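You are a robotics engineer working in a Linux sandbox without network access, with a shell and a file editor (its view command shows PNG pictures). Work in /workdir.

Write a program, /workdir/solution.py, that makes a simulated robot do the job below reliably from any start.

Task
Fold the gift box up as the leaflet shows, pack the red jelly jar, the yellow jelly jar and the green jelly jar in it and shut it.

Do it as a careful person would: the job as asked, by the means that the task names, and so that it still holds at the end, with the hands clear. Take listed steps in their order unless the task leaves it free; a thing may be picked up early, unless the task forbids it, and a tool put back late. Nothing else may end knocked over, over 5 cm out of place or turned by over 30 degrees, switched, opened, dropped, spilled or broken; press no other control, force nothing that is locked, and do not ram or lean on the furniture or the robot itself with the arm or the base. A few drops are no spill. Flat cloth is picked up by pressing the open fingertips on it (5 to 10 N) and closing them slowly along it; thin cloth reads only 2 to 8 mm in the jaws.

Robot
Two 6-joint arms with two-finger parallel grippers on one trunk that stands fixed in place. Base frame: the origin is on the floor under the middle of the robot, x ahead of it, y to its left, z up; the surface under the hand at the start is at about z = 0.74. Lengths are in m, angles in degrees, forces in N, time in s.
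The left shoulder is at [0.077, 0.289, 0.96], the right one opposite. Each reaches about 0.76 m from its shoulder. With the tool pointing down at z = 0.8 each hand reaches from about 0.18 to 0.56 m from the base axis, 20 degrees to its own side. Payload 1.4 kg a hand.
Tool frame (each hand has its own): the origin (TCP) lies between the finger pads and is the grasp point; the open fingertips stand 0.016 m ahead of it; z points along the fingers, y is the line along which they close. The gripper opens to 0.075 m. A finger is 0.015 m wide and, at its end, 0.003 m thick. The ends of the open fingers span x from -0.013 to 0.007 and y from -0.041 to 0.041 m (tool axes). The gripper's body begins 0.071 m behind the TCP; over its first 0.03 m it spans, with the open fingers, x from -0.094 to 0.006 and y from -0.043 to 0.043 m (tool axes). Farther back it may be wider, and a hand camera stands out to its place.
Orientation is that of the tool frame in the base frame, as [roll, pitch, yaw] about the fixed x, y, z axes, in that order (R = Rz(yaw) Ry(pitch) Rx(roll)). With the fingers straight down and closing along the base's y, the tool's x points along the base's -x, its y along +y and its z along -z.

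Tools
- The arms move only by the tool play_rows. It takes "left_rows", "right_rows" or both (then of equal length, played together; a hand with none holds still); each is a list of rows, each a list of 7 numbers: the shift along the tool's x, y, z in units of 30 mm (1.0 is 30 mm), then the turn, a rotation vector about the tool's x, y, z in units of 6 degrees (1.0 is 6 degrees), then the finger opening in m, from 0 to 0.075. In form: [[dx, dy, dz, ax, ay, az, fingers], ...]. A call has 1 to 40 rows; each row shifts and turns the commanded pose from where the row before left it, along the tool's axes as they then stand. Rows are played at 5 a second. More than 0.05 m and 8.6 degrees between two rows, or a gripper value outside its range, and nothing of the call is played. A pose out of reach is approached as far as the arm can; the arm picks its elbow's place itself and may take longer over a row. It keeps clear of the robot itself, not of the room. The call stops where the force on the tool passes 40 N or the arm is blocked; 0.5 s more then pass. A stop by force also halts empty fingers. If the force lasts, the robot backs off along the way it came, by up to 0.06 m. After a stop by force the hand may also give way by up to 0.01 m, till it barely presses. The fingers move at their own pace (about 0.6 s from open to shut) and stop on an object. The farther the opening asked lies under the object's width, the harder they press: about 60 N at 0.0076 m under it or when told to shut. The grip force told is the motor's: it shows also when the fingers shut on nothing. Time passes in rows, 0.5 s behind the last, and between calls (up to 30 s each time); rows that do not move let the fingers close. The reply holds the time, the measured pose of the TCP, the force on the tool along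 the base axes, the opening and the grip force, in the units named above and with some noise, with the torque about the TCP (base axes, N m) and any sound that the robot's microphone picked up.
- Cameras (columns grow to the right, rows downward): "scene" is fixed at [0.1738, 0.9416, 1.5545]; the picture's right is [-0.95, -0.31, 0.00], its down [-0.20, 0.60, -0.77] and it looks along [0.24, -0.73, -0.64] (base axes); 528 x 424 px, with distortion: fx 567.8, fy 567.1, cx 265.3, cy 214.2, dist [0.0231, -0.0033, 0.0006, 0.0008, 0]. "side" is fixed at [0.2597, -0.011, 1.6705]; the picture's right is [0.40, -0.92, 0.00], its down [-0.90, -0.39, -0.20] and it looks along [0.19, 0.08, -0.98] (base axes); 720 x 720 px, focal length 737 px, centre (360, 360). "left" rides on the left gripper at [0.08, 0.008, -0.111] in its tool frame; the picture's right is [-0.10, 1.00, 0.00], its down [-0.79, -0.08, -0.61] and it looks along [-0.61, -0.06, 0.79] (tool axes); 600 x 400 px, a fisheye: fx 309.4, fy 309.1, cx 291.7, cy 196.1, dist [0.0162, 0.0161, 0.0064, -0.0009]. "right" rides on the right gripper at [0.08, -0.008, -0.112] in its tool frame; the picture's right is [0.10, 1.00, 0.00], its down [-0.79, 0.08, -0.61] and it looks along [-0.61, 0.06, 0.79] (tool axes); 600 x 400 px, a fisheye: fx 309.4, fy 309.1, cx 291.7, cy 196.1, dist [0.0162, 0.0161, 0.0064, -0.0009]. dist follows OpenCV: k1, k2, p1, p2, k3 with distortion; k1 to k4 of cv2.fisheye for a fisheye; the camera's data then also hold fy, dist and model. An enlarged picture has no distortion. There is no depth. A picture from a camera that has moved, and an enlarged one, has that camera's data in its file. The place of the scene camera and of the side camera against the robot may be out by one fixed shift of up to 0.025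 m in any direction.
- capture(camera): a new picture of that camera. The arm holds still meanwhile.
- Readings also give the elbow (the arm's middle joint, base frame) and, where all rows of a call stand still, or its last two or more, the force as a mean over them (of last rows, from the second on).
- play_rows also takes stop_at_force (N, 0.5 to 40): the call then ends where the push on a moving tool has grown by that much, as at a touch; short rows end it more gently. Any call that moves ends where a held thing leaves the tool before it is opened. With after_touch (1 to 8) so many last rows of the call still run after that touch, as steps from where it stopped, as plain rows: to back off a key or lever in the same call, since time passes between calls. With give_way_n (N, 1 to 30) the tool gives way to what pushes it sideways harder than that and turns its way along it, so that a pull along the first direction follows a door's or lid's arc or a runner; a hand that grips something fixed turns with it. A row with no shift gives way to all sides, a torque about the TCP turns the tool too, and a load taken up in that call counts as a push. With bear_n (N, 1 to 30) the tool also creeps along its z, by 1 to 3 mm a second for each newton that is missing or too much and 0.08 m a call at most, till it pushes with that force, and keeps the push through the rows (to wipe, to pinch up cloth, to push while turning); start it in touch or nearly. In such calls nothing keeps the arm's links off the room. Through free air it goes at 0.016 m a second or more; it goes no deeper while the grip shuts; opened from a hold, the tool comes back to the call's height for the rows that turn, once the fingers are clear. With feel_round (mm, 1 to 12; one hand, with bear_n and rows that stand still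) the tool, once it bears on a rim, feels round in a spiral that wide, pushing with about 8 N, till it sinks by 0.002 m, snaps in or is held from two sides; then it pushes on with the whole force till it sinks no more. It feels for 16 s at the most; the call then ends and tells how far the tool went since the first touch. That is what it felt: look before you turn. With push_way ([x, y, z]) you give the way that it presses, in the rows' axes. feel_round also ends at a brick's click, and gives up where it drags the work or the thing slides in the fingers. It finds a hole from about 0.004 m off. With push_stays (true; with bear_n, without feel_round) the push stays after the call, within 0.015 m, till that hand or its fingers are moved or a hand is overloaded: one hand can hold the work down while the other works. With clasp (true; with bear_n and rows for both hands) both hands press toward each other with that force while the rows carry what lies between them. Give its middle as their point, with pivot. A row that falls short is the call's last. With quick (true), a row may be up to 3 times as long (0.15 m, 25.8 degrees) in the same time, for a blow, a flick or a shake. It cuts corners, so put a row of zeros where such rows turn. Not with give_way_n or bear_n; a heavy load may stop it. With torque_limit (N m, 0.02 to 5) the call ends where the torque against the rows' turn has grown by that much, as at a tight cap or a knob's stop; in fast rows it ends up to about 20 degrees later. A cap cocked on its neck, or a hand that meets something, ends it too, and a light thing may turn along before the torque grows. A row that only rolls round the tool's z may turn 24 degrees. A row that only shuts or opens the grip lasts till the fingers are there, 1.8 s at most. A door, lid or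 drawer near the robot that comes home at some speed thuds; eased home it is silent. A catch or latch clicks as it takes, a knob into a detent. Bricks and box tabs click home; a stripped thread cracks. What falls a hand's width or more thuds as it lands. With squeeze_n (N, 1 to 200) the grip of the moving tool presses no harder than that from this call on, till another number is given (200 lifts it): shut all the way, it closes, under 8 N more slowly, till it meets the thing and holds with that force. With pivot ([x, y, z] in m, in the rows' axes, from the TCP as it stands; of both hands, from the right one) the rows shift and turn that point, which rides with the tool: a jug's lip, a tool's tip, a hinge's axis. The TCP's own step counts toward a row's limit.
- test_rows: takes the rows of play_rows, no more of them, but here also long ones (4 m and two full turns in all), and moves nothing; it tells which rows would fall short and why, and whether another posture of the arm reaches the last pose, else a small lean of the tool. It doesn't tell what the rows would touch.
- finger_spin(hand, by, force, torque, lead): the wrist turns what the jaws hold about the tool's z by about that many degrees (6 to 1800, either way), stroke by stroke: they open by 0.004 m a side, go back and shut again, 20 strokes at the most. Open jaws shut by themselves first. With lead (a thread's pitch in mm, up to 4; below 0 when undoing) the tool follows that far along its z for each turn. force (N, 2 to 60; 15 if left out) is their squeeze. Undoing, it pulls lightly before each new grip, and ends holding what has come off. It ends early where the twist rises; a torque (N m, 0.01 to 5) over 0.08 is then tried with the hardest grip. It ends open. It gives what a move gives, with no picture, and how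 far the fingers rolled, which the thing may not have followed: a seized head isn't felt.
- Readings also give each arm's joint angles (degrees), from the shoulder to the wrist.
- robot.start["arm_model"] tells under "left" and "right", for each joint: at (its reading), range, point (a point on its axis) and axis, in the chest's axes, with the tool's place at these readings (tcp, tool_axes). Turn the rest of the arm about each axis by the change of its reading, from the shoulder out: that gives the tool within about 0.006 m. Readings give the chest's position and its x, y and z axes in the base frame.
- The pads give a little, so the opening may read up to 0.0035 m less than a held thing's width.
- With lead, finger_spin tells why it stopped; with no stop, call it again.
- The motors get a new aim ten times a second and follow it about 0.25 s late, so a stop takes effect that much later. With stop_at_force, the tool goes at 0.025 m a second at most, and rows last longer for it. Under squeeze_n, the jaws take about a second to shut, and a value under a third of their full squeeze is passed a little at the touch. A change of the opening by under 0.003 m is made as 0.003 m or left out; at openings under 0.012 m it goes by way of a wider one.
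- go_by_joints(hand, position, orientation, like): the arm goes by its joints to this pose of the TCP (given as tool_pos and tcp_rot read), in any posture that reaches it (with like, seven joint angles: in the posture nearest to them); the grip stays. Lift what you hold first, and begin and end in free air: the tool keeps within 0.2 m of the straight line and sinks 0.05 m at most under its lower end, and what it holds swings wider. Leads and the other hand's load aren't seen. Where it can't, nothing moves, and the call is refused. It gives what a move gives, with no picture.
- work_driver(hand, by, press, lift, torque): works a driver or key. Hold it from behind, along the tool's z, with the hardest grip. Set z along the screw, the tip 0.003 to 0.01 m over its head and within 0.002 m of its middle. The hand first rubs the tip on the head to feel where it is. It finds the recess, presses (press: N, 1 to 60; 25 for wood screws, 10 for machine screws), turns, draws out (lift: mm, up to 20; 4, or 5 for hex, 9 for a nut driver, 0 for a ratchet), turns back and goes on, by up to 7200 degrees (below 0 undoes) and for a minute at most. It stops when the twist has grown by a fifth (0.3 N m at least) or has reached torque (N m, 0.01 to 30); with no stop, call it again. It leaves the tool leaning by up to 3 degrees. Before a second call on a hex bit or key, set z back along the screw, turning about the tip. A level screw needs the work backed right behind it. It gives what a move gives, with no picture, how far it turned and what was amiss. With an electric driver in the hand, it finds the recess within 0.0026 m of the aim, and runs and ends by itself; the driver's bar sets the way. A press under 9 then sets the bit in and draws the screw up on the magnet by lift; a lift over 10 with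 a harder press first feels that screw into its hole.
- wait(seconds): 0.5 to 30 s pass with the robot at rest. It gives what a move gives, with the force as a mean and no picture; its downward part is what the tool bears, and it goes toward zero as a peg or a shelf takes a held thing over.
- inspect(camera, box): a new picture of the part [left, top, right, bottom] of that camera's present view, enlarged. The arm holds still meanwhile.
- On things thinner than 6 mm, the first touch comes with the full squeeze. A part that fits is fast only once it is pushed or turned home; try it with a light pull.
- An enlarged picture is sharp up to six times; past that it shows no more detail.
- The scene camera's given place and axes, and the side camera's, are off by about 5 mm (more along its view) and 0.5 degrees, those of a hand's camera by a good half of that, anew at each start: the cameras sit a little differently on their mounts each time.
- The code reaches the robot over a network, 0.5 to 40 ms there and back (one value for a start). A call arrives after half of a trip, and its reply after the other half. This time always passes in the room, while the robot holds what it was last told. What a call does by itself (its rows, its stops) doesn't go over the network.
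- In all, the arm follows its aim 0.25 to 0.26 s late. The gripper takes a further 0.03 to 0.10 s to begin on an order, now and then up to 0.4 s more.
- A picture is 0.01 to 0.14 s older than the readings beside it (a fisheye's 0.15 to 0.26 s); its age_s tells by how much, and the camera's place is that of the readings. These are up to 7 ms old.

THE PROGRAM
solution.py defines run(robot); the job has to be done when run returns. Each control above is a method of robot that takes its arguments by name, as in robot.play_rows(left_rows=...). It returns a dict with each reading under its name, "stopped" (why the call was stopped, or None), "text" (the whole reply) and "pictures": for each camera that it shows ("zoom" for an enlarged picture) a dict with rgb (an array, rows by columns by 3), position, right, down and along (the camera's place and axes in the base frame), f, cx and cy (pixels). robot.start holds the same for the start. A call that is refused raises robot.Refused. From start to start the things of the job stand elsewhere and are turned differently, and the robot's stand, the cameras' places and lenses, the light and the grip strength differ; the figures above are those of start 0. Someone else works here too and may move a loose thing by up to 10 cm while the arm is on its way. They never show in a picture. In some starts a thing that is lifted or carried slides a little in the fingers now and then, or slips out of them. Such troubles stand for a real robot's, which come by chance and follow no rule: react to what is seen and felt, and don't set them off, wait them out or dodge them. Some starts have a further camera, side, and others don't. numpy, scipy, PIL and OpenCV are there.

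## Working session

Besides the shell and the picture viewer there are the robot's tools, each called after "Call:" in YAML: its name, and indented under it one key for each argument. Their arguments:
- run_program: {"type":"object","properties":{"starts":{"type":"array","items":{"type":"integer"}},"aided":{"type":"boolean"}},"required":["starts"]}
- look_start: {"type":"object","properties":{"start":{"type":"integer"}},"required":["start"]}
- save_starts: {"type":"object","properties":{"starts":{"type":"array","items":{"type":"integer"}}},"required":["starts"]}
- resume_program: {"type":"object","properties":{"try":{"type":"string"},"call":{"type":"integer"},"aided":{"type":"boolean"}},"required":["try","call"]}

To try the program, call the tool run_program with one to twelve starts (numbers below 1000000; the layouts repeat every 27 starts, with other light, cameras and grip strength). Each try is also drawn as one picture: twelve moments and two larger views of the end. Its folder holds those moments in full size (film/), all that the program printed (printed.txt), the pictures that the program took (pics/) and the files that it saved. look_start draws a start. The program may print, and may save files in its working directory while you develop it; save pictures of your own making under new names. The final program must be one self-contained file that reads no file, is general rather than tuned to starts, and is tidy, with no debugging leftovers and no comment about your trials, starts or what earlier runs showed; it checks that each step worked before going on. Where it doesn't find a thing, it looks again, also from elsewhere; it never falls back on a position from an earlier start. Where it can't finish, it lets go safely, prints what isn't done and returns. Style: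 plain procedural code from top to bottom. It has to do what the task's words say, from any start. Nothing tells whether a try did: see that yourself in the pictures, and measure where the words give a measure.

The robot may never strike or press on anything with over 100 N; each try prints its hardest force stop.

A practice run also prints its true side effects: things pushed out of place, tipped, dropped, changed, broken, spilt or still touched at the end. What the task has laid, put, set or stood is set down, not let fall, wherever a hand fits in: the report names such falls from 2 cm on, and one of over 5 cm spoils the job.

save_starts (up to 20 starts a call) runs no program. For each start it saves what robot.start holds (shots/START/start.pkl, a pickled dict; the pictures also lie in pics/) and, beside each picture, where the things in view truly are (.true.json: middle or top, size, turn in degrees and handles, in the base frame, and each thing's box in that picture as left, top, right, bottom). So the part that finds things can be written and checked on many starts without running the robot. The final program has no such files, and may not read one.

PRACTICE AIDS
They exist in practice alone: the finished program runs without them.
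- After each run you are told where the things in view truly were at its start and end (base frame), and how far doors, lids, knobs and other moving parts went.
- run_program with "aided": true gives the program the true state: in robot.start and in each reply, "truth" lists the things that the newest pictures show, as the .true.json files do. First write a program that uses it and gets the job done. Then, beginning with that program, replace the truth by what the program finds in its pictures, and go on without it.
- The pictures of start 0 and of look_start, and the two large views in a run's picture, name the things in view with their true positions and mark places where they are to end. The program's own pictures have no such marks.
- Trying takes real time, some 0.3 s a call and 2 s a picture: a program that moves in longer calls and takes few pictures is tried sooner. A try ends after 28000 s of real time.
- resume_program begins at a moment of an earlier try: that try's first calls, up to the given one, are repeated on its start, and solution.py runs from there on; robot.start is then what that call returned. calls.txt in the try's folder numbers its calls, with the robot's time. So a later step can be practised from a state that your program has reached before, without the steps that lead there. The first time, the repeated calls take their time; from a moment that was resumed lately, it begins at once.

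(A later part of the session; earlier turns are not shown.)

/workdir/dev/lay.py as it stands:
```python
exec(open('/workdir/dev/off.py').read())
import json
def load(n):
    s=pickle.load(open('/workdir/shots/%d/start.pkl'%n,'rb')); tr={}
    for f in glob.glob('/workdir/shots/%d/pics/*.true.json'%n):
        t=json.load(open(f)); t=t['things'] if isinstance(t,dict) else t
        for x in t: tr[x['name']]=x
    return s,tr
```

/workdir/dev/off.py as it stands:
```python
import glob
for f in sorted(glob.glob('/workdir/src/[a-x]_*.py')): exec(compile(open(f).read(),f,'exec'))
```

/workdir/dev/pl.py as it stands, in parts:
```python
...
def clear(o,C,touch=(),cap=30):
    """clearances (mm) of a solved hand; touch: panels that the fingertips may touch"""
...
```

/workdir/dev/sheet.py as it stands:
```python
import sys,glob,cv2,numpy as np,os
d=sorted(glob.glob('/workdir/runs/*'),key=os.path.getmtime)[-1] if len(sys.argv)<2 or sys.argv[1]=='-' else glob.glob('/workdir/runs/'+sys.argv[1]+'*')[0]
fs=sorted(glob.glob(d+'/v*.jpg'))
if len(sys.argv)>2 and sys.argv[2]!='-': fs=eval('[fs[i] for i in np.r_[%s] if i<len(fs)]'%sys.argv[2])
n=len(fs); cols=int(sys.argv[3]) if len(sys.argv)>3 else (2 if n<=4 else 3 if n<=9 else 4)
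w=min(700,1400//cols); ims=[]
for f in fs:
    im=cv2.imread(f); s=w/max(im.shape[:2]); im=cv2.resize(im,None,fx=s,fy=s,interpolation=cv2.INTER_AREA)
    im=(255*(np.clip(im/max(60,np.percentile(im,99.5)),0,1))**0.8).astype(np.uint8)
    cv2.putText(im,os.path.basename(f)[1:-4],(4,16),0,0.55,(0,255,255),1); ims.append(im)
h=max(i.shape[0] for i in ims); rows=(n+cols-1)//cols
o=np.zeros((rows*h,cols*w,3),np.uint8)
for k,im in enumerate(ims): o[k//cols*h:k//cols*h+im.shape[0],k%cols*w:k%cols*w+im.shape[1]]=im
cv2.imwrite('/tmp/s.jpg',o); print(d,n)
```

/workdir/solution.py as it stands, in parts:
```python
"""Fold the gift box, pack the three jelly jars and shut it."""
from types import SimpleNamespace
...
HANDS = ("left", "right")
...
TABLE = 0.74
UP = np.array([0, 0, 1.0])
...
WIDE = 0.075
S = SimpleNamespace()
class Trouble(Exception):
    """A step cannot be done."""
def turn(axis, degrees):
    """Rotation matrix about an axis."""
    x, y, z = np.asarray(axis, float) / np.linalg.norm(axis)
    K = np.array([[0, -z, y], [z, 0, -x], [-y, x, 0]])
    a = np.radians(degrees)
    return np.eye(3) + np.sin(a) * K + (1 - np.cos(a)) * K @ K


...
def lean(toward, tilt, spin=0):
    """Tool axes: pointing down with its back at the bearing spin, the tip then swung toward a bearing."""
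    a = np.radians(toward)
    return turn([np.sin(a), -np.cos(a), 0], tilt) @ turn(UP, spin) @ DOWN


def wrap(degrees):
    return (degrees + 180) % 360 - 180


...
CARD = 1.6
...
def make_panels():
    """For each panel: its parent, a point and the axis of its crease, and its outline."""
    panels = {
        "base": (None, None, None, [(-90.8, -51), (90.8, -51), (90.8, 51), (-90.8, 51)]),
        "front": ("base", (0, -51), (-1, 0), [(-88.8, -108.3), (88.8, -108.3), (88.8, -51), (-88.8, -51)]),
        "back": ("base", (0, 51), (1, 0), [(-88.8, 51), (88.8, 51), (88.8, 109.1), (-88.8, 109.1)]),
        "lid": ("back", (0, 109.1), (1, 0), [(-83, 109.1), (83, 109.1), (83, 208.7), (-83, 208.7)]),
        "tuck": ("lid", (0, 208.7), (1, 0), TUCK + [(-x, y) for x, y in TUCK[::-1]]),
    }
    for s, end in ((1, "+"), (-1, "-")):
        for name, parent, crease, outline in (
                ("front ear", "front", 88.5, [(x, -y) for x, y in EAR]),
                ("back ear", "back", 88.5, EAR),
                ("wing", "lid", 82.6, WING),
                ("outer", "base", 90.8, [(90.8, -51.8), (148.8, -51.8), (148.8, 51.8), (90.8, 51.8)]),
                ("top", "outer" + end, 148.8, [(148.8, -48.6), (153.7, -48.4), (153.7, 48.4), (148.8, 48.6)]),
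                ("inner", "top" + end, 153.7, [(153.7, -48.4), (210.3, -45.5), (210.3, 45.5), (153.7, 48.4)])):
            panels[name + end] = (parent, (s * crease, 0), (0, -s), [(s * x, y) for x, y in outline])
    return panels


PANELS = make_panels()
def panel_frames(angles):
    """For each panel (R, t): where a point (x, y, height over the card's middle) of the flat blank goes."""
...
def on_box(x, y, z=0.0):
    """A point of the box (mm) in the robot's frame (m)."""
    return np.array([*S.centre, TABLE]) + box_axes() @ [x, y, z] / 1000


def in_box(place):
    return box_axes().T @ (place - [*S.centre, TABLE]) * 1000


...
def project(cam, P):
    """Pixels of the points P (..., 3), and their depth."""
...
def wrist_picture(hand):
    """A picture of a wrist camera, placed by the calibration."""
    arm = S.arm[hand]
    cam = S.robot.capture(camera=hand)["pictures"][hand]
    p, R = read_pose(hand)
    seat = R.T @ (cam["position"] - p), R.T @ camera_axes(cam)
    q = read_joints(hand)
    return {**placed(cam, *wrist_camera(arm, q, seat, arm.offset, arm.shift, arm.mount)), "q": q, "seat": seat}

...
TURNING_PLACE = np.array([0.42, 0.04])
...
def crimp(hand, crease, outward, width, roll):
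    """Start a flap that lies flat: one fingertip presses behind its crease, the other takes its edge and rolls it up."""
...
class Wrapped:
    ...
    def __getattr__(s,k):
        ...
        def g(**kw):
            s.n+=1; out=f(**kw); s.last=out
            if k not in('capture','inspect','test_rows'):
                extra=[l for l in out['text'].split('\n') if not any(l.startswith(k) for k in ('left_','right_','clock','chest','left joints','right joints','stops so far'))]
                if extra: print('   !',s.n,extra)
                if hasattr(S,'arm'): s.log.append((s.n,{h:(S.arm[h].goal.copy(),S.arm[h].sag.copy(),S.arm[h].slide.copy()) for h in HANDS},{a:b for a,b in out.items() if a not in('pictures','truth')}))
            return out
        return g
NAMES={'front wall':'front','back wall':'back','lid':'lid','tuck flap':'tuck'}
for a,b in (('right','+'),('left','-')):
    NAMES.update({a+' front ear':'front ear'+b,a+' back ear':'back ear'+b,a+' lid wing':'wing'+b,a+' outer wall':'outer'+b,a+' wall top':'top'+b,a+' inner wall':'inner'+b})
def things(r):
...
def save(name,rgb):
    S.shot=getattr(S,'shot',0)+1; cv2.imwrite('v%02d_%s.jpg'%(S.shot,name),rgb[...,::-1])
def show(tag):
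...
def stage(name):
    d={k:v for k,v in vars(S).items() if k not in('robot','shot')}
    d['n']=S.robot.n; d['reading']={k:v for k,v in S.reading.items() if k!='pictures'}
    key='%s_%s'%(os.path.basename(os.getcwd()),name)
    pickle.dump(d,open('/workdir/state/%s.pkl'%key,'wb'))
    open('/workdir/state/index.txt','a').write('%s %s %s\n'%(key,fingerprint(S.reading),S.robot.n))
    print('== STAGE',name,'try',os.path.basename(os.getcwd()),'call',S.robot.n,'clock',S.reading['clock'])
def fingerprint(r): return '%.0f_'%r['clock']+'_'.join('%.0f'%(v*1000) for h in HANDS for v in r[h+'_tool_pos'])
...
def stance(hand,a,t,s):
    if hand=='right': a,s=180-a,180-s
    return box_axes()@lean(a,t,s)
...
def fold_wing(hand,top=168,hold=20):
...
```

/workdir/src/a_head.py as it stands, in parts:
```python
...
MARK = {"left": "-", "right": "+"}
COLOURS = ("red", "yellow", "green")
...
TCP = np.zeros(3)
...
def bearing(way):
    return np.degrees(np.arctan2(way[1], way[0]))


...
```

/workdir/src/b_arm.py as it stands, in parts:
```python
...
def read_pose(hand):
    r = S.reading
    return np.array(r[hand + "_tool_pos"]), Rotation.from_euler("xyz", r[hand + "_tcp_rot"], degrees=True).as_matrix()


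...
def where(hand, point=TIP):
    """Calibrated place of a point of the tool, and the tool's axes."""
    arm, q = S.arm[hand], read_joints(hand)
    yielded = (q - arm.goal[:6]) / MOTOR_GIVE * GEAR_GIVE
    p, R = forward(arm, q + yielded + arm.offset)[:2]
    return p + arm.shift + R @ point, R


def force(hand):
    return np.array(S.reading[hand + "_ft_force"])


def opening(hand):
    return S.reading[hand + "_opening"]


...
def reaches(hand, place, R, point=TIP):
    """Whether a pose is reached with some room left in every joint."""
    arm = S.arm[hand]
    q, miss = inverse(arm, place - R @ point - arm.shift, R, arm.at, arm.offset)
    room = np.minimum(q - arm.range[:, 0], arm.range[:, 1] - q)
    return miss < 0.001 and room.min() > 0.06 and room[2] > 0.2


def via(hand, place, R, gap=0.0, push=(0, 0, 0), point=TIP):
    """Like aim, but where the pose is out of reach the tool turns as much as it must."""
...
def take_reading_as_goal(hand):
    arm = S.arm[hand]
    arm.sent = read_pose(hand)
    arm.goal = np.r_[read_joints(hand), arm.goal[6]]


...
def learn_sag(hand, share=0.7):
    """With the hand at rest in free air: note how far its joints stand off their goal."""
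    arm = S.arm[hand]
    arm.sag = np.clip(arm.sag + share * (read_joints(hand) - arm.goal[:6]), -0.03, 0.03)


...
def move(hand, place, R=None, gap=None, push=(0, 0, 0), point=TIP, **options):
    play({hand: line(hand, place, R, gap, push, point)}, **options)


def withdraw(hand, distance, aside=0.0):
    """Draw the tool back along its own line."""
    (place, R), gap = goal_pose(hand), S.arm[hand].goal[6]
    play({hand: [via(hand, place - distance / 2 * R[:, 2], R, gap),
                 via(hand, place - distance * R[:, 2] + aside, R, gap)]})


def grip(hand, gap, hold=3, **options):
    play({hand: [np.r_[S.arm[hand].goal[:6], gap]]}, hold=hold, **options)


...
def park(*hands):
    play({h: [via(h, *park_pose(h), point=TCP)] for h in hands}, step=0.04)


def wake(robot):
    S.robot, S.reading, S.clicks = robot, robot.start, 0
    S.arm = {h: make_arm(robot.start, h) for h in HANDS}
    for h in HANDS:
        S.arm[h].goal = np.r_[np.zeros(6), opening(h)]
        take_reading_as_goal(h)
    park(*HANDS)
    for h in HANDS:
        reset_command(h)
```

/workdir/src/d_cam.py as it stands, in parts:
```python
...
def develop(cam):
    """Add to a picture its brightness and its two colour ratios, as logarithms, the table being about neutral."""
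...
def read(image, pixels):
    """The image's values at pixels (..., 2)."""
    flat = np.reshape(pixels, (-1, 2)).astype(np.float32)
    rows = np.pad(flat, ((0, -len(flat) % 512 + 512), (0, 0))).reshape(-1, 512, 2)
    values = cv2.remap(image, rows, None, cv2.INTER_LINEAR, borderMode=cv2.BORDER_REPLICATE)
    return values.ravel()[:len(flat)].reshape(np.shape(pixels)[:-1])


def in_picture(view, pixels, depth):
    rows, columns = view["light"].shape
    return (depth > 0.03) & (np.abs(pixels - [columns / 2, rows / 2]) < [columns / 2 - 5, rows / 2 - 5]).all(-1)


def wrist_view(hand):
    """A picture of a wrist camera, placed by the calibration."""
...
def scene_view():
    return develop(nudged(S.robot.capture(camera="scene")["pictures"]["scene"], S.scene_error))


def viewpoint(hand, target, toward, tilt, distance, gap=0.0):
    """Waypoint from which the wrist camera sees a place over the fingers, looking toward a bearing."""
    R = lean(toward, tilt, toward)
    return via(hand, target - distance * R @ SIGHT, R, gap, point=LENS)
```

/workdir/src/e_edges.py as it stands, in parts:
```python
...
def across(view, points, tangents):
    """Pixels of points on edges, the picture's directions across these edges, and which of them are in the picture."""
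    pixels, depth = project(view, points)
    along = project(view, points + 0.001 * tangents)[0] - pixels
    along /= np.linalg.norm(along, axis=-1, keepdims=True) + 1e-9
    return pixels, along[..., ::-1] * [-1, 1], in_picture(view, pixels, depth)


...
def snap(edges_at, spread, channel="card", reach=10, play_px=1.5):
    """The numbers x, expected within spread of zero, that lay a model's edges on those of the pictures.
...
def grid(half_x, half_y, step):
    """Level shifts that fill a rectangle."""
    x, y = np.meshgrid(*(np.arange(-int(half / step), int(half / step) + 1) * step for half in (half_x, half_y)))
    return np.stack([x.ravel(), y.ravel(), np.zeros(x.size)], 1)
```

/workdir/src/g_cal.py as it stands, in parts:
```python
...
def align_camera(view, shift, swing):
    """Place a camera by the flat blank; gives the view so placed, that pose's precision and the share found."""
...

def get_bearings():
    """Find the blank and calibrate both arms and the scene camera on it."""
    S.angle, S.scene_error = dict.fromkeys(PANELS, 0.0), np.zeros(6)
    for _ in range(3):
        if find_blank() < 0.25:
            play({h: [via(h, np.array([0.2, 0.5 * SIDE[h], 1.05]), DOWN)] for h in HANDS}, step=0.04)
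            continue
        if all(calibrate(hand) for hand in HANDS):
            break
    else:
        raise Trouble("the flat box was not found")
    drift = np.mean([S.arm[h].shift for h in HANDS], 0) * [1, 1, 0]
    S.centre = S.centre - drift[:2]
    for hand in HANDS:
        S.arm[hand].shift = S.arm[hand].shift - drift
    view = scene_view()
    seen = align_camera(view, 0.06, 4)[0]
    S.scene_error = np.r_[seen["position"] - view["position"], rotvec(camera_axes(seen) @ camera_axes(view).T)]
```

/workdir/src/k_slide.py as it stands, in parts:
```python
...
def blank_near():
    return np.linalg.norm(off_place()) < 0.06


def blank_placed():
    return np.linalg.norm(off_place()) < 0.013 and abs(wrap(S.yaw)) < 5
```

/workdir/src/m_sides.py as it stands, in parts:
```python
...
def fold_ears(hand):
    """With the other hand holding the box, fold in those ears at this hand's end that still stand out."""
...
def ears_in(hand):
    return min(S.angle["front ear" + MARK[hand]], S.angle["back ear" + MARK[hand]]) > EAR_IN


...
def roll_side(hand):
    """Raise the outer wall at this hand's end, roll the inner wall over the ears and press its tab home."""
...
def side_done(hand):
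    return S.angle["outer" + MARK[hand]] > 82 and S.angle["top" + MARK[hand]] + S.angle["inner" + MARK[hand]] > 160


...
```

```bash
cd /workdir; df -h /workdir | tail -1; du -sh runs; cat > src/h_seejar.py <<'EOF'

# ---------------------------------------------------------------- seeing the jars
JAR = 0.021
CIRCLE = np.stack([np.cos(np.arange(36) * np.pi / 18), np.sin(np.arange(36) * np.pi / 18), np.zeros(36)], 1)


def tinted(view, colour):
    """The view with a channel that shows one jar's colour."""
    warm, pale = view["warm"], view["pale"]
    tint = {"red": 0.25 * (warm - np.maximum(pale, 0)), "green": -0.35 * warm,
            "yellow": 0.22 * (pale - 1.5 * np.maximum(warm - 0.25, 0) - 2 * np.maximum(-warm, 0))}[colour]
    return {**view, "jar": np.clip(tint, 0, 0.2)}


def jar_outline(view, middle, axes):
    """Points of a jar's outline in a view, their tangents and their inner sides; the jar's axis is the last of axes."""
    eye, out, up = view["position"] - middle, CIRCLE @ axes.T, axes[:, 2]
    facing = out @ eye > JAR
    points, tangents = [], []
    for end in (1, -1):
        rim = facing != (end * up @ eye > JAR)
        points += list(JAR * (out[rim] + end * up))
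        tangents += list(np.cross(up, out[rim]))
    for i in np.flatnonzero(facing != np.roll(facing, 1)):
        points += [JAR * (out[i] + h * up) for h in np.linspace(-0.85, 0.85, 7)]
        tangents += [up] * 7
    points, tangents = middle + np.array(points), np.array(tangents)
    pixels, normals, _ = across(view, points, tangents)
    return points, tangents, np.sign(((project(view, middle)[0] - pixels) * normals).sum(1))


def fit_jar(views, middle, axes):
    """Refine the place of a jar's middle; gives it and the share of the outline that is seen."""
    def edges_at(x):
        found = [(view, *jar_outline(view, middle + [*x, 0], axes)) for view in views]
        return [(view, lambda y, p=points: p + [*(y - x), 0], *rest) for view, points, *rest in found]

    x, _, share = snap(edges_at, np.array([0.01, 0.01]), "jar", reach=14, play_px=1.0)
    return middle + [*x, 0], share


def spot_jar(views, colour, around, half):
    """Where the middle of a jar stands within half of a place, or None."""
    views = [tinted(view, colour) for view in views]
    places, score = np.array([*around[:2], TABLE + JAR + 0.001]) + grid(half, half, 0.005), 0
    probes = np.vstack([0.013 * CIRCLE[::9] + 0.015 * UP, 0.008 * CIRCLE[::12] - 0.008 * UP, 0.05 * CIRCLE[::6]])
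    for view in views:
        pixels, depth = project(view, places[:, None] + probes)
        tint = read(cv2.blur(view["jar"], (3, 3)), pixels) * in_picture(view, pixels, depth)
        score = score + np.maximum(tint[:, :7].mean(1) - tint[:, 7:].mean(1), 0)
    if score.max() < 0.07:
        return None
    middle, share = fit_jar(views, places[score.argmax()], np.eye(3))
    return middle if share > 0.2 else None


def look_at(hand, place, distance=0.25):
    """A view of a place on the table from one hand's camera."""
    toward = bearing(place - S.arm[hand].point[0])
    play({hand: [viewpoint(hand, place, toward, 20, distance, WIDE)]}, step=0.04, hold=2)
    return wrist_view(hand)


def find_jar(colour, guess=None):
    """Look for a jar where it is thought to be, then in the scene camera, then all over the table."""
    middle = np.array([0.5, -0.05, TABLE])
    sweep = [np.array([x, y, TABLE]) for x, y in ((0.4, -0.2), (0.6, -0.2), (0.62, 0.05), (0.6, 0.25), (0.4, 0.35))]
    for place in ([] if guess is None else [guess]) + [None] + sweep:
        if place is None:
            place = spot_jar([scene_view()], colour, middle, 0.45)
        for _ in range(3):
            if place is None:
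                break
            hand = "right" if place[1] < 0.15 else "left"
            aimed, place = place, spot_jar([look_at(hand, place, 0.33)], colour, place, 0.2)
            if hand == "left":
                park(hand)
            if place is not None and np.linalg.norm((place - aimed)[:2]) < 0.04:
                S.jars[colour] = place
                return
    raise Trouble("the %s jar was not found" % colour)
EOF
cat > src/n_jars.py <<'EOF'

# ---------------------------------------------------------------- handling the jars
GRASP = 0.01 * UP
JAR_GAP = 0.064
PACKING_TILT = 30
STORE = [np.array([x, y, TABLE + JAR + 0.001]) for x, y in ((0.515, -0.185), (0.592, -0.118), (0.58, -0.185))]
SLOTS = {"red": -47, "yellow": 0, "green": 47}


def apart(a, b):
    return np.linalg.norm((a - b)[:2])


def other_jars(colour):
    return [place for c, place in S.jars.items() if c != colour]


def jar_axes(hand, colour, middle, tilt, gap=JAR_GAP):
    """Tool axes with a given lean that reach a jar's place and keep the fingers off the other jars, or None."""
    best, radial = (-np.inf, 0, None), bearing(middle - S.arm[hand].point[0])
    for off in (0, 15, -15, 30, -30, 45, -45, 60, -60, 80, -80):
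        room = 0.01
        for other in other_jars(colour):
            ahead, aside, _ = np.abs((other - middle) @ turn(UP, radial + off))
            room = min(room, np.hypot(max(ahead - 0.02, 0), aside - gap / 2 - 0.003) - JAR - 0.005)
        R = lean(radial + off, tilt, radial + off)
        if room > best[0] + 0.001 and reaches(hand, middle + GRASP, R, TCP):
            best = room, off, R
    return best[2]


def choose_grasp(colour, tilts):
    for hands, leans in (("right",), tilts[:2]), (HANDS, tilts):
        for tilt in leans:
            for hand in hands:
                R = jar_axes(hand, colour, S.jars[colour], tilt)
                if R is not None:
                    return hand, tilt, R
    raise Trouble("the %s jar stands out of reach" % colour)


def holds_jar(hand):
    return 0.034 < opening(hand) < 0.047


def take_jar(colour, tilts):
    """Pick a jar up, after a last look at it from just above; gives the hand and its lean."""
    for _ in range(4):
        hand, tilt, R = choose_grasp(colour, tilts)
        guess = S.jars[colour]
        play({hand: [via(hand, guess + GRASP - 0.06 * R[:, 2] + 0.04 * UP, R, JAR_GAP, point=TCP)]}, step=0.04, hold=2)
        learn_sag(hand)
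        seen = spot_jar([wrist_view(hand)], colour, guess, 0.04)
        if seen is None:
            find_jar(colour, guess)
            continue
        S.jars[colour] = seen
        if apart(seen, guess) < 0.008:
            break
    else:
        raise Trouble("the %s jar was not found again" % colour)
    play({hand: [via(hand, seen + GRASP + h * UP, R, JAR_GAP, point=TCP) for h in (0.045, 0.02, 0)]}, step=0.015)
    if where(hand, TCP)[0][2] > (seen + GRASP)[2] + 0.006:
        raise Trouble("the fingers did not get down round the %s jar" % colour)
    grip(hand, 0, hold=6, squeeze_n=40)
    if not holds_jar(hand):
        raise Trouble("the %s hand missed the %s jar" % (hand, colour))
    S.carried = hand, seen, R
    play({hand: [via(hand, seen + GRASP + h * UP, R, point=TCP) for h in (0.03, 0.06)]}, step=0.02)
    return hand, tilt


def set_jar_down(hand, middle, R):
    """Lower the held jar on to a place, let go and rise clear of it."""
    play({hand: [via(hand, middle + GRASP + 0.024 * UP, R, point=TCP)]}, step=0.02)
    if not holds_jar(hand):
        raise Trouble("a jar slipped out of the %s hand" % hand)
    learn_sag(hand)
    move(hand, middle + GRASP - 0.001 * UP, point=TCP, step=0.008, hold=1)
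    gap = opening(hand) + 0.008
    grip(hand, gap)
    S.carried = None
    play({hand: [via(hand, middle + GRASP + h * UP, R, gap, point=TCP) for h in (0.035, 0.07)]}, step=0.02)


def off_blank(place):
    """How far a place lies outside the flat blank."""
    spot = tuple(map(float, in_box(place)[:2]))
    return -max(cv2.pointPolygonTest(np.float32(panel[3]), spot, True) for panel in PANELS.values()) / 1000


def in_the_way(colour):
    place = S.jars[colour]
    if min(apart(place, spot) for spot in STORE) < 0.008:
        return False
    return (place[0] < 0.505 or apart(place, np.r_[TURNING_PLACE, 0]) < 0.268
            or min(apart(place, spot) for spot in STORE) < 0.058
            or jar_axes("right", colour, place, PACKING_TILT) is None)


def possible_moves():
    """The jars in the way, each with a free place in the store, the shortest way first."""
    moves = [(apart(S.jars[c], spot), c, spot) for c in COLOURS if in_the_way(c) for spot in STORE
             if off_blank(spot) > 0.03 and min(apart(spot, other) for other in other_jars(c)) > 0.052]
    return [move[1:] for move in sorted(moves, key=lambda move: move[0])]


def free_place(hand, colour, tilt):
    """A free place on the table that both this hand and the right one reach."""
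    places = np.array([0.5, 0.0, TABLE + JAR + 0.001]) + grid(0.1, 0.15, 0.02)
    for place in sorted(places, key=lambda p: apart(p, S.jars[colour])):
        if (off_blank(place) > 0.03 or off_blank(place) < -0.025) \
                and min(apart(place, other) for other in other_jars(colour)) > 0.07 \
                and jar_axes(hand, colour, place, tilt) is not None \
                and jar_axes("right", colour, place, PACKING_TILT) is not None:
            return place
    raise Trouble("there is no free place for the %s jar" % colour)


def store_jar():
    """Stand one jar where it is clear of the folding."""
    colour, place = possible_moves()[0]
    hand, tilt = take_jar(colour, (30, 38, 45, 52))
    if hand == "left":
        place = free_place(hand, colour, tilt)
    R = jar_axes(hand, colour, place, tilt, 0.05)
    if R is None:
        raise Trouble("the store is out of reach")
    play({hand: [via(hand, place + GRASP + 0.06 * UP, R, point=TCP)]})
    set_jar_down(hand, place, R)
    if hand == "left":
        park(hand)
    S.jars[colour] = place


def pack_jar(colour):
    x, R = SLOTS[colour], stance("right", 0, PACKING_TILT, 0)
    gate, slot = on_box(210, -25, 115), on_box(x, -2, CARD + 21)
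    play({"right": [via("right", gate + 0.03 * UP, R, JAR_GAP, point=TCP)]}, step=0.04)
    take_jar(colour, (PACKING_TILT,))
    play({"right": [via("right", p, R, point=TCP) for p in (gate, on_box(x + 60, -20, 112), on_box(x, -6, 105))]})
    set_jar_down("right", slot, R)
    S.jars[colour] = slot
    play({"right": [via("right", p, R, JAR_GAP, point=TCP) for p in (on_box(x + 30, -15, 115), gate)]})


def packed(colour):
    x, y, _ = in_box(S.jars[colour])
    return abs(x) < 62 and abs(y) < 28
EOF
cat > src/w_main.py <<'EOF'

# ---------------------------------------------------------------- the job
EAR_IN = 72


def let_go():
    """Put back a jar that is still held, open both hands and draw them clear."""
    if S.carried and holds_jar(S.carried[0]):
        hand, middle, R = S.carried
        play({hand: [via(hand, place, R, point=TCP) for place in
                     (np.r_[where(hand, TCP)[0][:2], TABLE + 0.115], np.r_[middle[:2], TABLE + 0.115])]})
        set_jar_down(hand, middle, R)
    S.carried = None
    for hand in HANDS:
        take_reading_as_goal(hand)
        if where(hand)[0][2] < TABLE + 0.22:
            grip(hand, max(opening(hand) + 0.012, 0.035), squeeze_n=200)
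            withdraw(hand, 0.1, 0.03 * UP)


def until(done, step, what, tries=3):
    """Do a step, again if need be, till its result is seen."""
    for _ in range(tries):
        if done():
            return
        try:
            step()
        except Trouble as trouble:
            print("Trying again, as %s." % trouble)
            let_go()
            look(0.06, 20, {name: (a, a - 30, a + 60) for name, a in S.angle.items() if abs(a) > 10})
    if not done():
        raise Trouble(what)


def lay_out():
    """Clear the jars away and bring the flat blank in front of the robot, lid to the left."""
    for colour in COLOURS:
        find_jar(colour)
    until(lambda: not possible_moves(), store_jar, "the jars could not be moved aside", 7)
    look(0.03)
    until(blank_near, shift_blank, "the flat box could not be drawn near", 4)
    for _ in range(12):
        for colour in filter(in_the_way, COLOURS):
            find_jar(colour, S.jars[colour])
        until(lambda: not possible_moves(), store_jar, "the jars could not be moved aside", 7)
        if blank_placed():
            return
        (turn_blank if blank_near() else shift_blank)()
    raise Trouble("the flat box could not be turned")


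def raise_walls():
    angle = S.angle
    until(lambda: angle["tuck"] > 9 or angle["back"] > 20, lambda: crimp("left", "tuck", -20, 208.7, 260.2),
          "the lid could not be lifted off the table")
    until(lambda: angle["front"] > 9, lambda: crimp("left", "front", -40, -51, -108.3),
          "the front wall could not be lifted off the table")
    until(lambda: angle["back"] > 76, raise_back, "the back wall does not stand")
    until(lambda: angle["front"] > 74, raise_front, "the front wall does not stand")


def close_sides():
    until(box_placed, place_box, "the box could not be turned")
    for hand in HANDS[::-1]:
        until(lambda: ears_in(hand), lambda: fold_ears(hand), "the %s ears are not folded in" % hand)
    until(lambda: S.angle["back"] > 80, straighten_back, "the back wall does not stand")
    for hand in HANDS:
        until(box_placed, place_box, "the box could not be put straight")
        until(lambda: side_done(hand), lambda: roll_side(hand), "the %s side wall is not locked" % hand)


def pack():
    until(lambda: S.angle["lid"] < -10, lean_lid_back, "the lid is in the way")
    for colour in COLOURS:
        until(lambda: packed(colour), lambda: pack_jar(colour), "the %s jar is not packed" % colour)
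    look()


def shut():
    for hand in HANDS[::-1]:
        until(lambda: S.angle["wing" + MARK[hand]] > 88, lambda: fold_wing(hand), "the %s wing is not folded" % hand)
    until(lambda: S.angle["tuck"] > 30, bend_tuck, "the tuck is not folded")
    until(lid_shut, shut_lid, "the lid is not shut")


def run(robot):
    wake(robot)
    try:
        get_bearings()
        lay_out()
        raise_walls()
        close_sides()
        pack()
        shut()
        print("The box is folded, packed and shut.")
    except Trouble as trouble:
        print("Not done: %s." % trouble)
        let_go()
    park(*HANDS)
EOF
sed -i 's/    S.robot, S.reading, S.clicks = robot, robot.start, 0/    S.robot, S.reading, S.clicks, S.jars, S.carried = robot, robot.start, 0, {}, None/' src/b_arm.py
cat > dev/harness.py <<'EOF'

# ================================================================ dev harness
import pickle, os, glob, time, sys, traceback
np.set_printoptions(precision=3,suppress=True,linewidth=170)
CFG=SimpleNamespace(fix=True,trace=False,stop=None,pics=False)
class Wrapped:
    def __init__(s,r,n): s.r=r; s.n=n; s.start=r.start; s.Refused=r.Refused; s.truth=[]
    def __getattr__(s,k):
        f=getattr(s.r,k)
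        def g(**kw):
            s.n+=1; out=f(**kw); s.last=out
            if k in('capture','inspect'):
                if 'truth' in out: truth_update(out)
            elif k!='test_rows':
                extra=[l for l in out['text'].split('\n') if not any(l.startswith(k) for k in ('left_','right_','clock','chest','left joints','right joints','stops so far'))]
                if extra: print('   !',s.n,caller(),str(extra)[:260])
            return out
        return g
def caller():
    return '/'.join('%s:%d'%(f.name,f.lineno) for f in traceback.extract_stack() if f.name in globals() and f.name not in('caller','run','until','play','_play','staged','move','grip'))[-60:]
NAMES={'front wall':'front','back wall':'back','lid':'lid','tuck flap':'tuck'}
for a,b in (('right','+'),('left','-')):
    NAMES.update({a+' front ear':'front ear'+b,a+' back ear':'back ear'+b,a+' lid wing':'wing'+b,a+' outer wall':'outer'+b,a+' wall top':'top'+b,a+' inner wall':'inner'+b})
def things(r):
    t=r['truth']
    if isinstance(t,dict): t=t['things']
    return {x['name'].replace('gift box ',''):x for x in t}
def truth_update(r):
    t=things(r); V=S.true
    for k,v in t.items():
        if 'now' in v: V.angle[NAMES[k]]=v['now']; V.when[NAMES[k]]=S.robot.n if hasattr(S,'robot') else 0
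        if 'jar' in k:
            c=k.split()[0]; p=np.array(v['centre']); V.jars[c]=p; V.jar_tilt[c]=v.get('tilt')
    if 'gift box' in t:
        b=t['gift box']; c=np.array(b['centre'][:2]); Fm=panel_frames(V.angle); L={}
        for k in t:
            if NAMES.get(k) in ('front','back','lid','tuck','outer+','outer-','top+','top-','inner+','inner-'):
                n=NAMES[k]; R,tt=Fm[n]; L[k]=(R@[*PANELS[n][1],0]+tt)[:2]/1000
        f=lambda x: np.concatenate([x[:2]+turn(UP,x[2])[:2,:2]@L[k]-t[k]['pivot'][:2] for k in L]+[x[:2]-c,[(x[2]-b['yaw'])*0.001]])
        x=least_squares(f,[*c,b['yaw']]).x; V.centre=x[:2]; V.yaw=x[2]; V.tilt=b.get('tilt')
def mine(p):
    o,m,a=S.gauge; return np.r_[m+turn(UP,a)[:2,:2]@(p[:2]-o),p[2:]]
def short(k): return k.replace(' ear','E').replace('front','fr').replace('back','bk')
def show(tag):
    V=S.true; old=V.shown; ch={k:v for k,v in V.angle.items() if abs(v-old.get(k,0))>1.9}; old.update(ch)
    return '%s %s | c %s %.1f%s'%(tag,' '.join('%s=%.0f'%(short(k),v) for k,v in ch.items()),np.round(mine(V.centre)*1000),wrap(V.yaw+S.gauge[2]),' TILT %s'%V.tilt if V.tilt else '')
def pack_view(v): return {**{k:x for k,x in v.items() if k not in('rgb','light','warm','pale','card','jar')},'png':cv2.imencode('.png',v['rgb'])[1]}
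def record(kind,**d):
    S.records=getattr(S,'records',0)+1; V=S.true
    if S.aided and hasattr(S,'gauge'):
        d['true']=dict(centre=mine(V.centre),yaw=V.yaw+S.gauge[2],angle=dict(V.angle),jars={c:mine(p) for c,p in V.jars.items()},jar_tilt=dict(V.jar_tilt),age={k:S.robot.n-n for k,n in V.when.items()})
    pickle.dump(d,open('rec_%03d_%s.pkl'%(S.records,kind),'wb'))
_track=track
def track(views,shift,swing,folds):
    prior=dict(centre=S.centre.copy(),yaw=S.yaw,angle=dict(S.angle)); t0=time.time()
    share=_track(views,shift,swing,folds); t0=time.time()-t0
    who=[f.name for f in traceback.extract_stack() if f.name in globals() and f.name not in('look','track')][-1]
    record('box',views=[pack_view(v) for v in views],prior=prior,args=(shift,swing,folds),who=who)
    if S.aided:
        V=S.true; e=(S.centre-mine(V.centre))*1000; ey=wrap(S.yaw-V.yaw-S.gauge[2]); ea={k:S.angle[k]-v for k,v in V.angle.items() if abs(S.angle[k]-v)>3 and k[:3] not in('top','inn')}
        print('#%d'%S.records,show(who),'| err %s %.1f'%(np.round(e,1),ey),' '.join('%s%+.0f'%(short(k),v) for k,v in ea.items()),'sh %.2f'%share)
        if CFG.fix:
            if np.linalg.norm(e)>5 or abs(ey)>2.5: S.centre=mine(V.centre); S.yaw=wrap(V.yaw+S.gauge[2]); print('    FIXED POSE')
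            for k,v in V.angle.items():
                if abs(S.angle[k]-v)>7: S.angle[k]=v
    else: print('#%d'%S.records,who,' '.join('%s=%.0f'%(short(k),S.angle[k]) for k in folds),np.round(S.centre*1000),'%.1f sh %.2f'%(S.yaw,share))
    return share
_look=look
def look(*a,**k):
    _look(*a,**k); mark()
    if CFG.stop and CFG.stop(): raise SystemExit
_spot=spot_jar
def spot_jar(views,colour,around,half):
    p=_spot(views,colour,around,half)
    record('jar',views=[pack_view(v) for v in views],args=(colour,around,half))
    if S.aided:
        q=mine(S.true.jars[colour]) if colour in S.true.jars else None
        e=None if p is None or q is None else np.round((p-q)[:2]*1000,1)
        if p is None or q is None or np.linalg.norm(e)>(4 if half<0.1 else 8) or S.true.jar_tilt.get(colour): print('#%d'%S.records,'jar',colour,half,'seen',p,'true',q,'err',e,S.true.jar_tilt.get(colour))
    elif p is None: print('#%d'%S.records,'jar',colour,half,'none')
    return p
_play=play
def play(paths,**k):
    _play(paths,**k)
    if CFG.trace and S.aided:
        cam=CFG.trace if isinstance(CFG.trace,str) else 'scene'; c=S.fixed[cam]; (u,v),z=project(c,on_box(0,0,50)); h=0.24*c['f']/z; H,W=c['size']
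        r=S.robot.inspect(camera=cam,box=[int(np.clip(a,0,m)) for a,m in ((u-h,W),(v-h,H),(u+h,W),(v+h,H))])
        tag=caller().split('/')[-2:]; 
        if CFG.pics: save(tag[-1].replace(':','_'),r['pictures']['zoom']['rgb'])
        print('     ',show('/'.join(tag)),' '.join('%s F%s o%.1f'%(h[0],np.round(force(h)),opening(h)*1000) for h in paths))
def save(name,rgb):
    S.shot=getattr(S,'shot',0)+1; cv2.imwrite('v%02d_%s.jpg'%(S.shot,name),rgb[...,::-1])
def fingerprint(r): return '%.1f_'%r['clock']+'_'.join('%.1f'%(v*1000) for h in HANDS for v in r[h+'_tool_pos'])
def mark():
    S.reading=S.robot.wait(seconds=0.5)
    d={k:v for k,v in vars(S).items() if k not in('robot','shot')}
    d['n']=S.robot.n; d['reading']={k:v for k,v in S.reading.items() if k not in('pictures','truth')}
    key='%s_%d'%(os.path.basename(os.getcwd()),S.robot.n)
    pickle.dump(d,open('/workdir/state/%s.pkl'%key,'wb'))
    open('/workdir/state/index.txt','a').write('%s %s %s\n'%(key,fingerprint(S.reading),S.robot.n))
    print('      @%d t%.0f'%(S.robot.n,S.reading['clock']))
STAGES=['get_bearings','lay_out','raise_walls','close_sides','pack','shut']
def begin(robot):
    if robot.start.get('clock',0)>0.5:
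        me=np.array([float(v) for v in fingerprint(robot.start).split('_')])
        rows=[l.split() for l in open('/workdir/state/index.txt')][::-1]
        key,fp,n=min(rows,key=lambda r:np.abs(np.array([float(v) for v in r[1].split('_')])-me).sum())
        vars(S).update(pickle.load(open('/workdir/state/%s.pkl'%key,'rb'))); S.robot=Wrapped(robot,S.n); S.reading=robot.start
        print('resumed',key,fp,fingerprint(robot.start)); S.aided=S.aided and 'truth' in robot.start; return
    S.stage=0; S.aided='truth' in robot.start
    S.true=SimpleNamespace(angle=dict.fromkeys(PANELS,0.0),jars={},jar_tilt={},shown={},when={})
    if S.aided: truth_update(robot.start)
    S.fixed={k:{**{a:b for a,b in c.items() if a!='rgb'},'size':c['rgb'].shape[:2]} for k,c in robot.start['pictures'].items() if k not in HANDS}
    wake(Wrapped(robot,0))
_fit_arm=fit_arm
def fit_arm(arm,sightings):
    arm.misfit=_fit_arm(arm,sightings); arm.count=len(sightings); return arm.misfit
def run(robot):
    t0=time.time(); begin(robot)
    try:
        while S.stage<len(STAGES):
            globals()[STAGES[S.stage]]()
            if S.stage==0:
                if S.aided: S.gauge=(S.true.centre.copy(),S.centre.copy(),wrap(S.yaw-S.true.yaw)); print('gauge',np.round((S.centre-S.true.centre)*1000,1),'%.2f'%S.gauge[2])
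                for h in HANDS: a=S.arm[h]; print(h,np.round(np.degrees(a.offset),1),np.round(a.shift*1000),np.round(a.mount[:3]*1000),a.count,'%.2f'%a.misfit)
            S.stage+=1; mark()
        print('DONE')
    except Trouble as trouble:
        print('NOT DONE:',trouble,[f.name for f in traceback.extract_tb(sys.exc_info()[2])][-5:]); let_go()
    except SystemExit: return
    park(*HANDS)
    if S.aided: print({short(k):round(v) for k,v in S.true.angle.items() if k!='base'})
    print('cpu %.0f real %.0f'%(time.process_time(),time.time()-t0))
EOF
cat > mk.sh <<'EOF'
#!/bin/bash
# mk.sh [python lines] : dev build
cd /workdir; cat src/[a-w]_*.py dev/harness.py > solution.py; for l in "$@"; do echo "$l" >> solution.py; done; python3 -m py_compile solution.py
EOF
mv state/index.txt state/index_old.txt
cat > /tmp/a.py <<'EOF'
exec(open('/workdir/dev/lay.py').read())
for n in list(range(33))+[1003,2004,5555,77777]:
    s,tr=load(n); b=tr['gift box']; t0=time.time(); S.angle=dict.fromkeys(PANELS,0.0)
    S.centre=np.array(b['centre'][:2]); S.yaw=b['yaw']; print(n,end=' ')
    for cam in ('scene','right'):
        w,p,sh=align_camera(develop(s['pictures'][cam]),0.06,8)
        for c in COLOURS:
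            q=np.array(tr[c+' jelly jar']['centre']); p=spot_jar([w],c,*((np.array([0.5,-0.05]),0.45) if cam=='scene' else (q,0.2)))
            print(None if p is None else np.round((p-q)[:2]*1000),end=' ')
        print('|',end=' ')
    print('%.1f'%(time.time()-t0))
EOF
python3 /tmp/a.py; ./mk.sh
```

```text
/dev/vda        252G  2.2G   79G   3% /
652M	runs
0 [-1. -1.] [-0.  5.] None | [-9. -4.] [-13.  -2.] [-14.  -4.] | 0.5
1 [-1. -3.] [-2. -2.] [-1.  0.] | [-1.  2.] [-5.  1.] [-3.  2.] | 0.6
2 None [-2.  5.] [-2.  3.] | [ 0. -1.] [1. 0.] [4. 0.] | 0.6
3 [2. 4.] [1. 2.] [1. 1.] | [4. 4.] [6. 2.] [12. -6.] | 0.6
4 None [-0.  2.] None | [-5.  4.] [-3.  4.] [-6.  3.] | 0.6
5 [ 1. -0.] [-1.  0.] [-1. -4.] | [1. 0.] [-1. -0.] [-0. -2.] | 0.7
6 [-0.  1.] [ 0. -2.] [-3. -0.] | [-1.  1.] [-0.  0.] [25.  0.] | 0.6
7 [-1.  1.] [-1. -1.] [-3.  1.] | [0. 1.] [1. 1.] [-1.  1.] | 0.7
8 [-3.  0.] None [-3. -1.] | None [-3.  3.] [-3.  0.] | 0.6
9 [3. 3.] [-2.  7.] [3. 6.] | [0. 1.] [3. 1.] [-0.  2.] | 0.7
10 [1. 1.] [1. 2.] [-2.  4.] | [ 0. -2.] [ 1. -1.] None | 0.6
11 [-1.  3.] None [-4.  6.] | [1. 2.] [3. 4.] None | 0.5
12 [-0.  0.] [-0. -1.] [-0.  0.] | [2. 2.] [2. 1.] [-2.  1.] | 0.5
13 [1. 1.] [0. 3.] [0. 4.] | [-4.  1.] [4. 6.] [-2.  2.] | 0.5
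14 [1. 1.] [ 1. -1.] [-1. -0.] | [-19. -14.] [-10. -16.] [-29.  -7.] | 0.5
15 [-2.  4.] [-0. -3.] [ 1. -1.] | None None [1. 0.] | 0.6
16 [-1.  3.] [-1. -0.] [ 0. -1.] | None None [5. 1.] | 0.7
17 [-3. -1.] [-1. -6.] [ 1. -6.] | [-1. -3.] None [ 2. -4.] | 0.7
18 None [-1.  2.] None | [0. 1.] [-0. -0.] [1. 1.] | 0.8
19 [1. 1.] [ 1. -1.] [-0.  4.] | [2. 2.] [0. 3.] [-5.  2.] | 0.7
20 [-1. -1.] [-1. -1.] [-4.  1.] | [-31. -30.] None [12. 30.] | 0.7
21 [ 2. -2.] [ 4. -5.] [ 1. -3.] | [2. 0.] [3. 2.] None | 0.6
22 [ 0. -2.] [-0. -2.] [-0. -1.] | [-2.  1.] [-2. -0.] [-1.  1.] | 0.6
23 [-0.  1.] [-1.  1.] [-1.  1.] | [-0.  1.] [-1.  1.] [-3.  0.] | 0.6
24 [2. 0.] [ 2. -0.] [ 0. -1.] | [4. 2.] [-25. -25.] None | 0.5
25 None [1. 1.] [-0.  1.] | [ 5. -0.] [ 7. -0.] None | 0.4
26 [ 2. -1.] None None | [-1. -1.] [-0.  0.] [-1.  1.] | 0.5
27 [-1. -1.] None None | [-22.  -7.] [-32.  -5.] [-30.  -9.] | 0.5
28 [-3.  0.] [-6.  4.] [-1.  2.] | [-0.  3.] [-2.  1.] [-2.  4.] | 0.6
29 [3. 1.] [0. 2.] [-1.  3.] | [-3.  4.] [-3.  3.] [-5.  1.] | 0.6
30 [2. 4.] [1. 2.] [1. 1.] | [3. 0.] [4. 2.] [-1.  0.] | 0.6
31 None [-1.  3.] None | [ 0. -1.] [1. 1.] [0. 1.] | 0.7
32 [ 3. -4.] None [-2. -3.] | None [-2.  1.] None | 0.6
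1003 None [2. 2.] None | [ 2. -0.] [2. 1.] [-0.  1.] | 0.6
2004 [2. 1.] [-1. -1.] [-2. -1.] | [-1.  1.] [0. 1.] [-7.  1.] | 0.6
5555 [0. 0.] [-2. -0.] [-3. -1.] | None None [-5.  3.] | 0.6
77777 [-4.  0.] [-1. -3.] [ 1. -4.] | [-4. -3.] None [36. 45.] | 0.7
```

```bash
cd /workdir; ls; ls src dev; wc -l src/*.py dev/harness.py; cat mk.sh last.sh v.sh
```

```text
__pycache__
dev
last.sh
m1.py
m2.py
mk.sh
old
pics
runs
shots
solution.py
src
src_bak1
start0
state
v.sh
dev:
all.py
cam.py
e1.py
e2.py
e3.py
e4.py
e5.py
e6.py
e7.py
e8.py
e9.py
edge0.py
geo.py
harness.py
kin.py
lay.py
lib0.py
lib1.py
lib2.py
lib3.py
mk.sh
off.py
pl.py
pl2.py
plan.py
sheet.py
t1.py
t2.py
t3.py
t4.py
t5.py
t6.py
t7.py
t8.py
t9.py

src:
a_head.py
b_arm.py
c_blank.py
d_cam.py
e_edges.py
f_track.py
g_cal.py
h_seejar.py
k_slide.py
l_walls.py
m_sides.py
n_jars.py
o_lid.py
w_main.py
x_dev.py
   57 src/a_head.py
  259 src/b_arm.py
   64 src/c_blank.py
   88 src/d_cam.py
   78 src/e_edges.py
  131 src/f_track.py
  106 src/g_cal.py
   81 src/h_seejar.py
   78 src/k_slide.py
  146 src/l_walls.py
  121 src/m_sides.py
  149 src/n_jars.py
   87 src/o_lid.py
  100 src/w_main.py
    2 src/x_dev.py
  133 dev/harness.py
 1680 total
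#!/bin/bash
# mk.sh [python lines] : dev build
cd /workdir; cat src/[a-w]_*.py dev/harness.py > solution.py; for l in "$@"; do echo "$l" >> solution.py; done; python3 -m py_compile solution.py
#!/bin/bash
cat $(ls -d /workdir/runs/* | tail -1)/printed.txt
#!/bin/bash
cd /workdir; rm -f /tmp/s.jpg; python3 dev/sheet.py "$@" 2>&1 | tail -1
```

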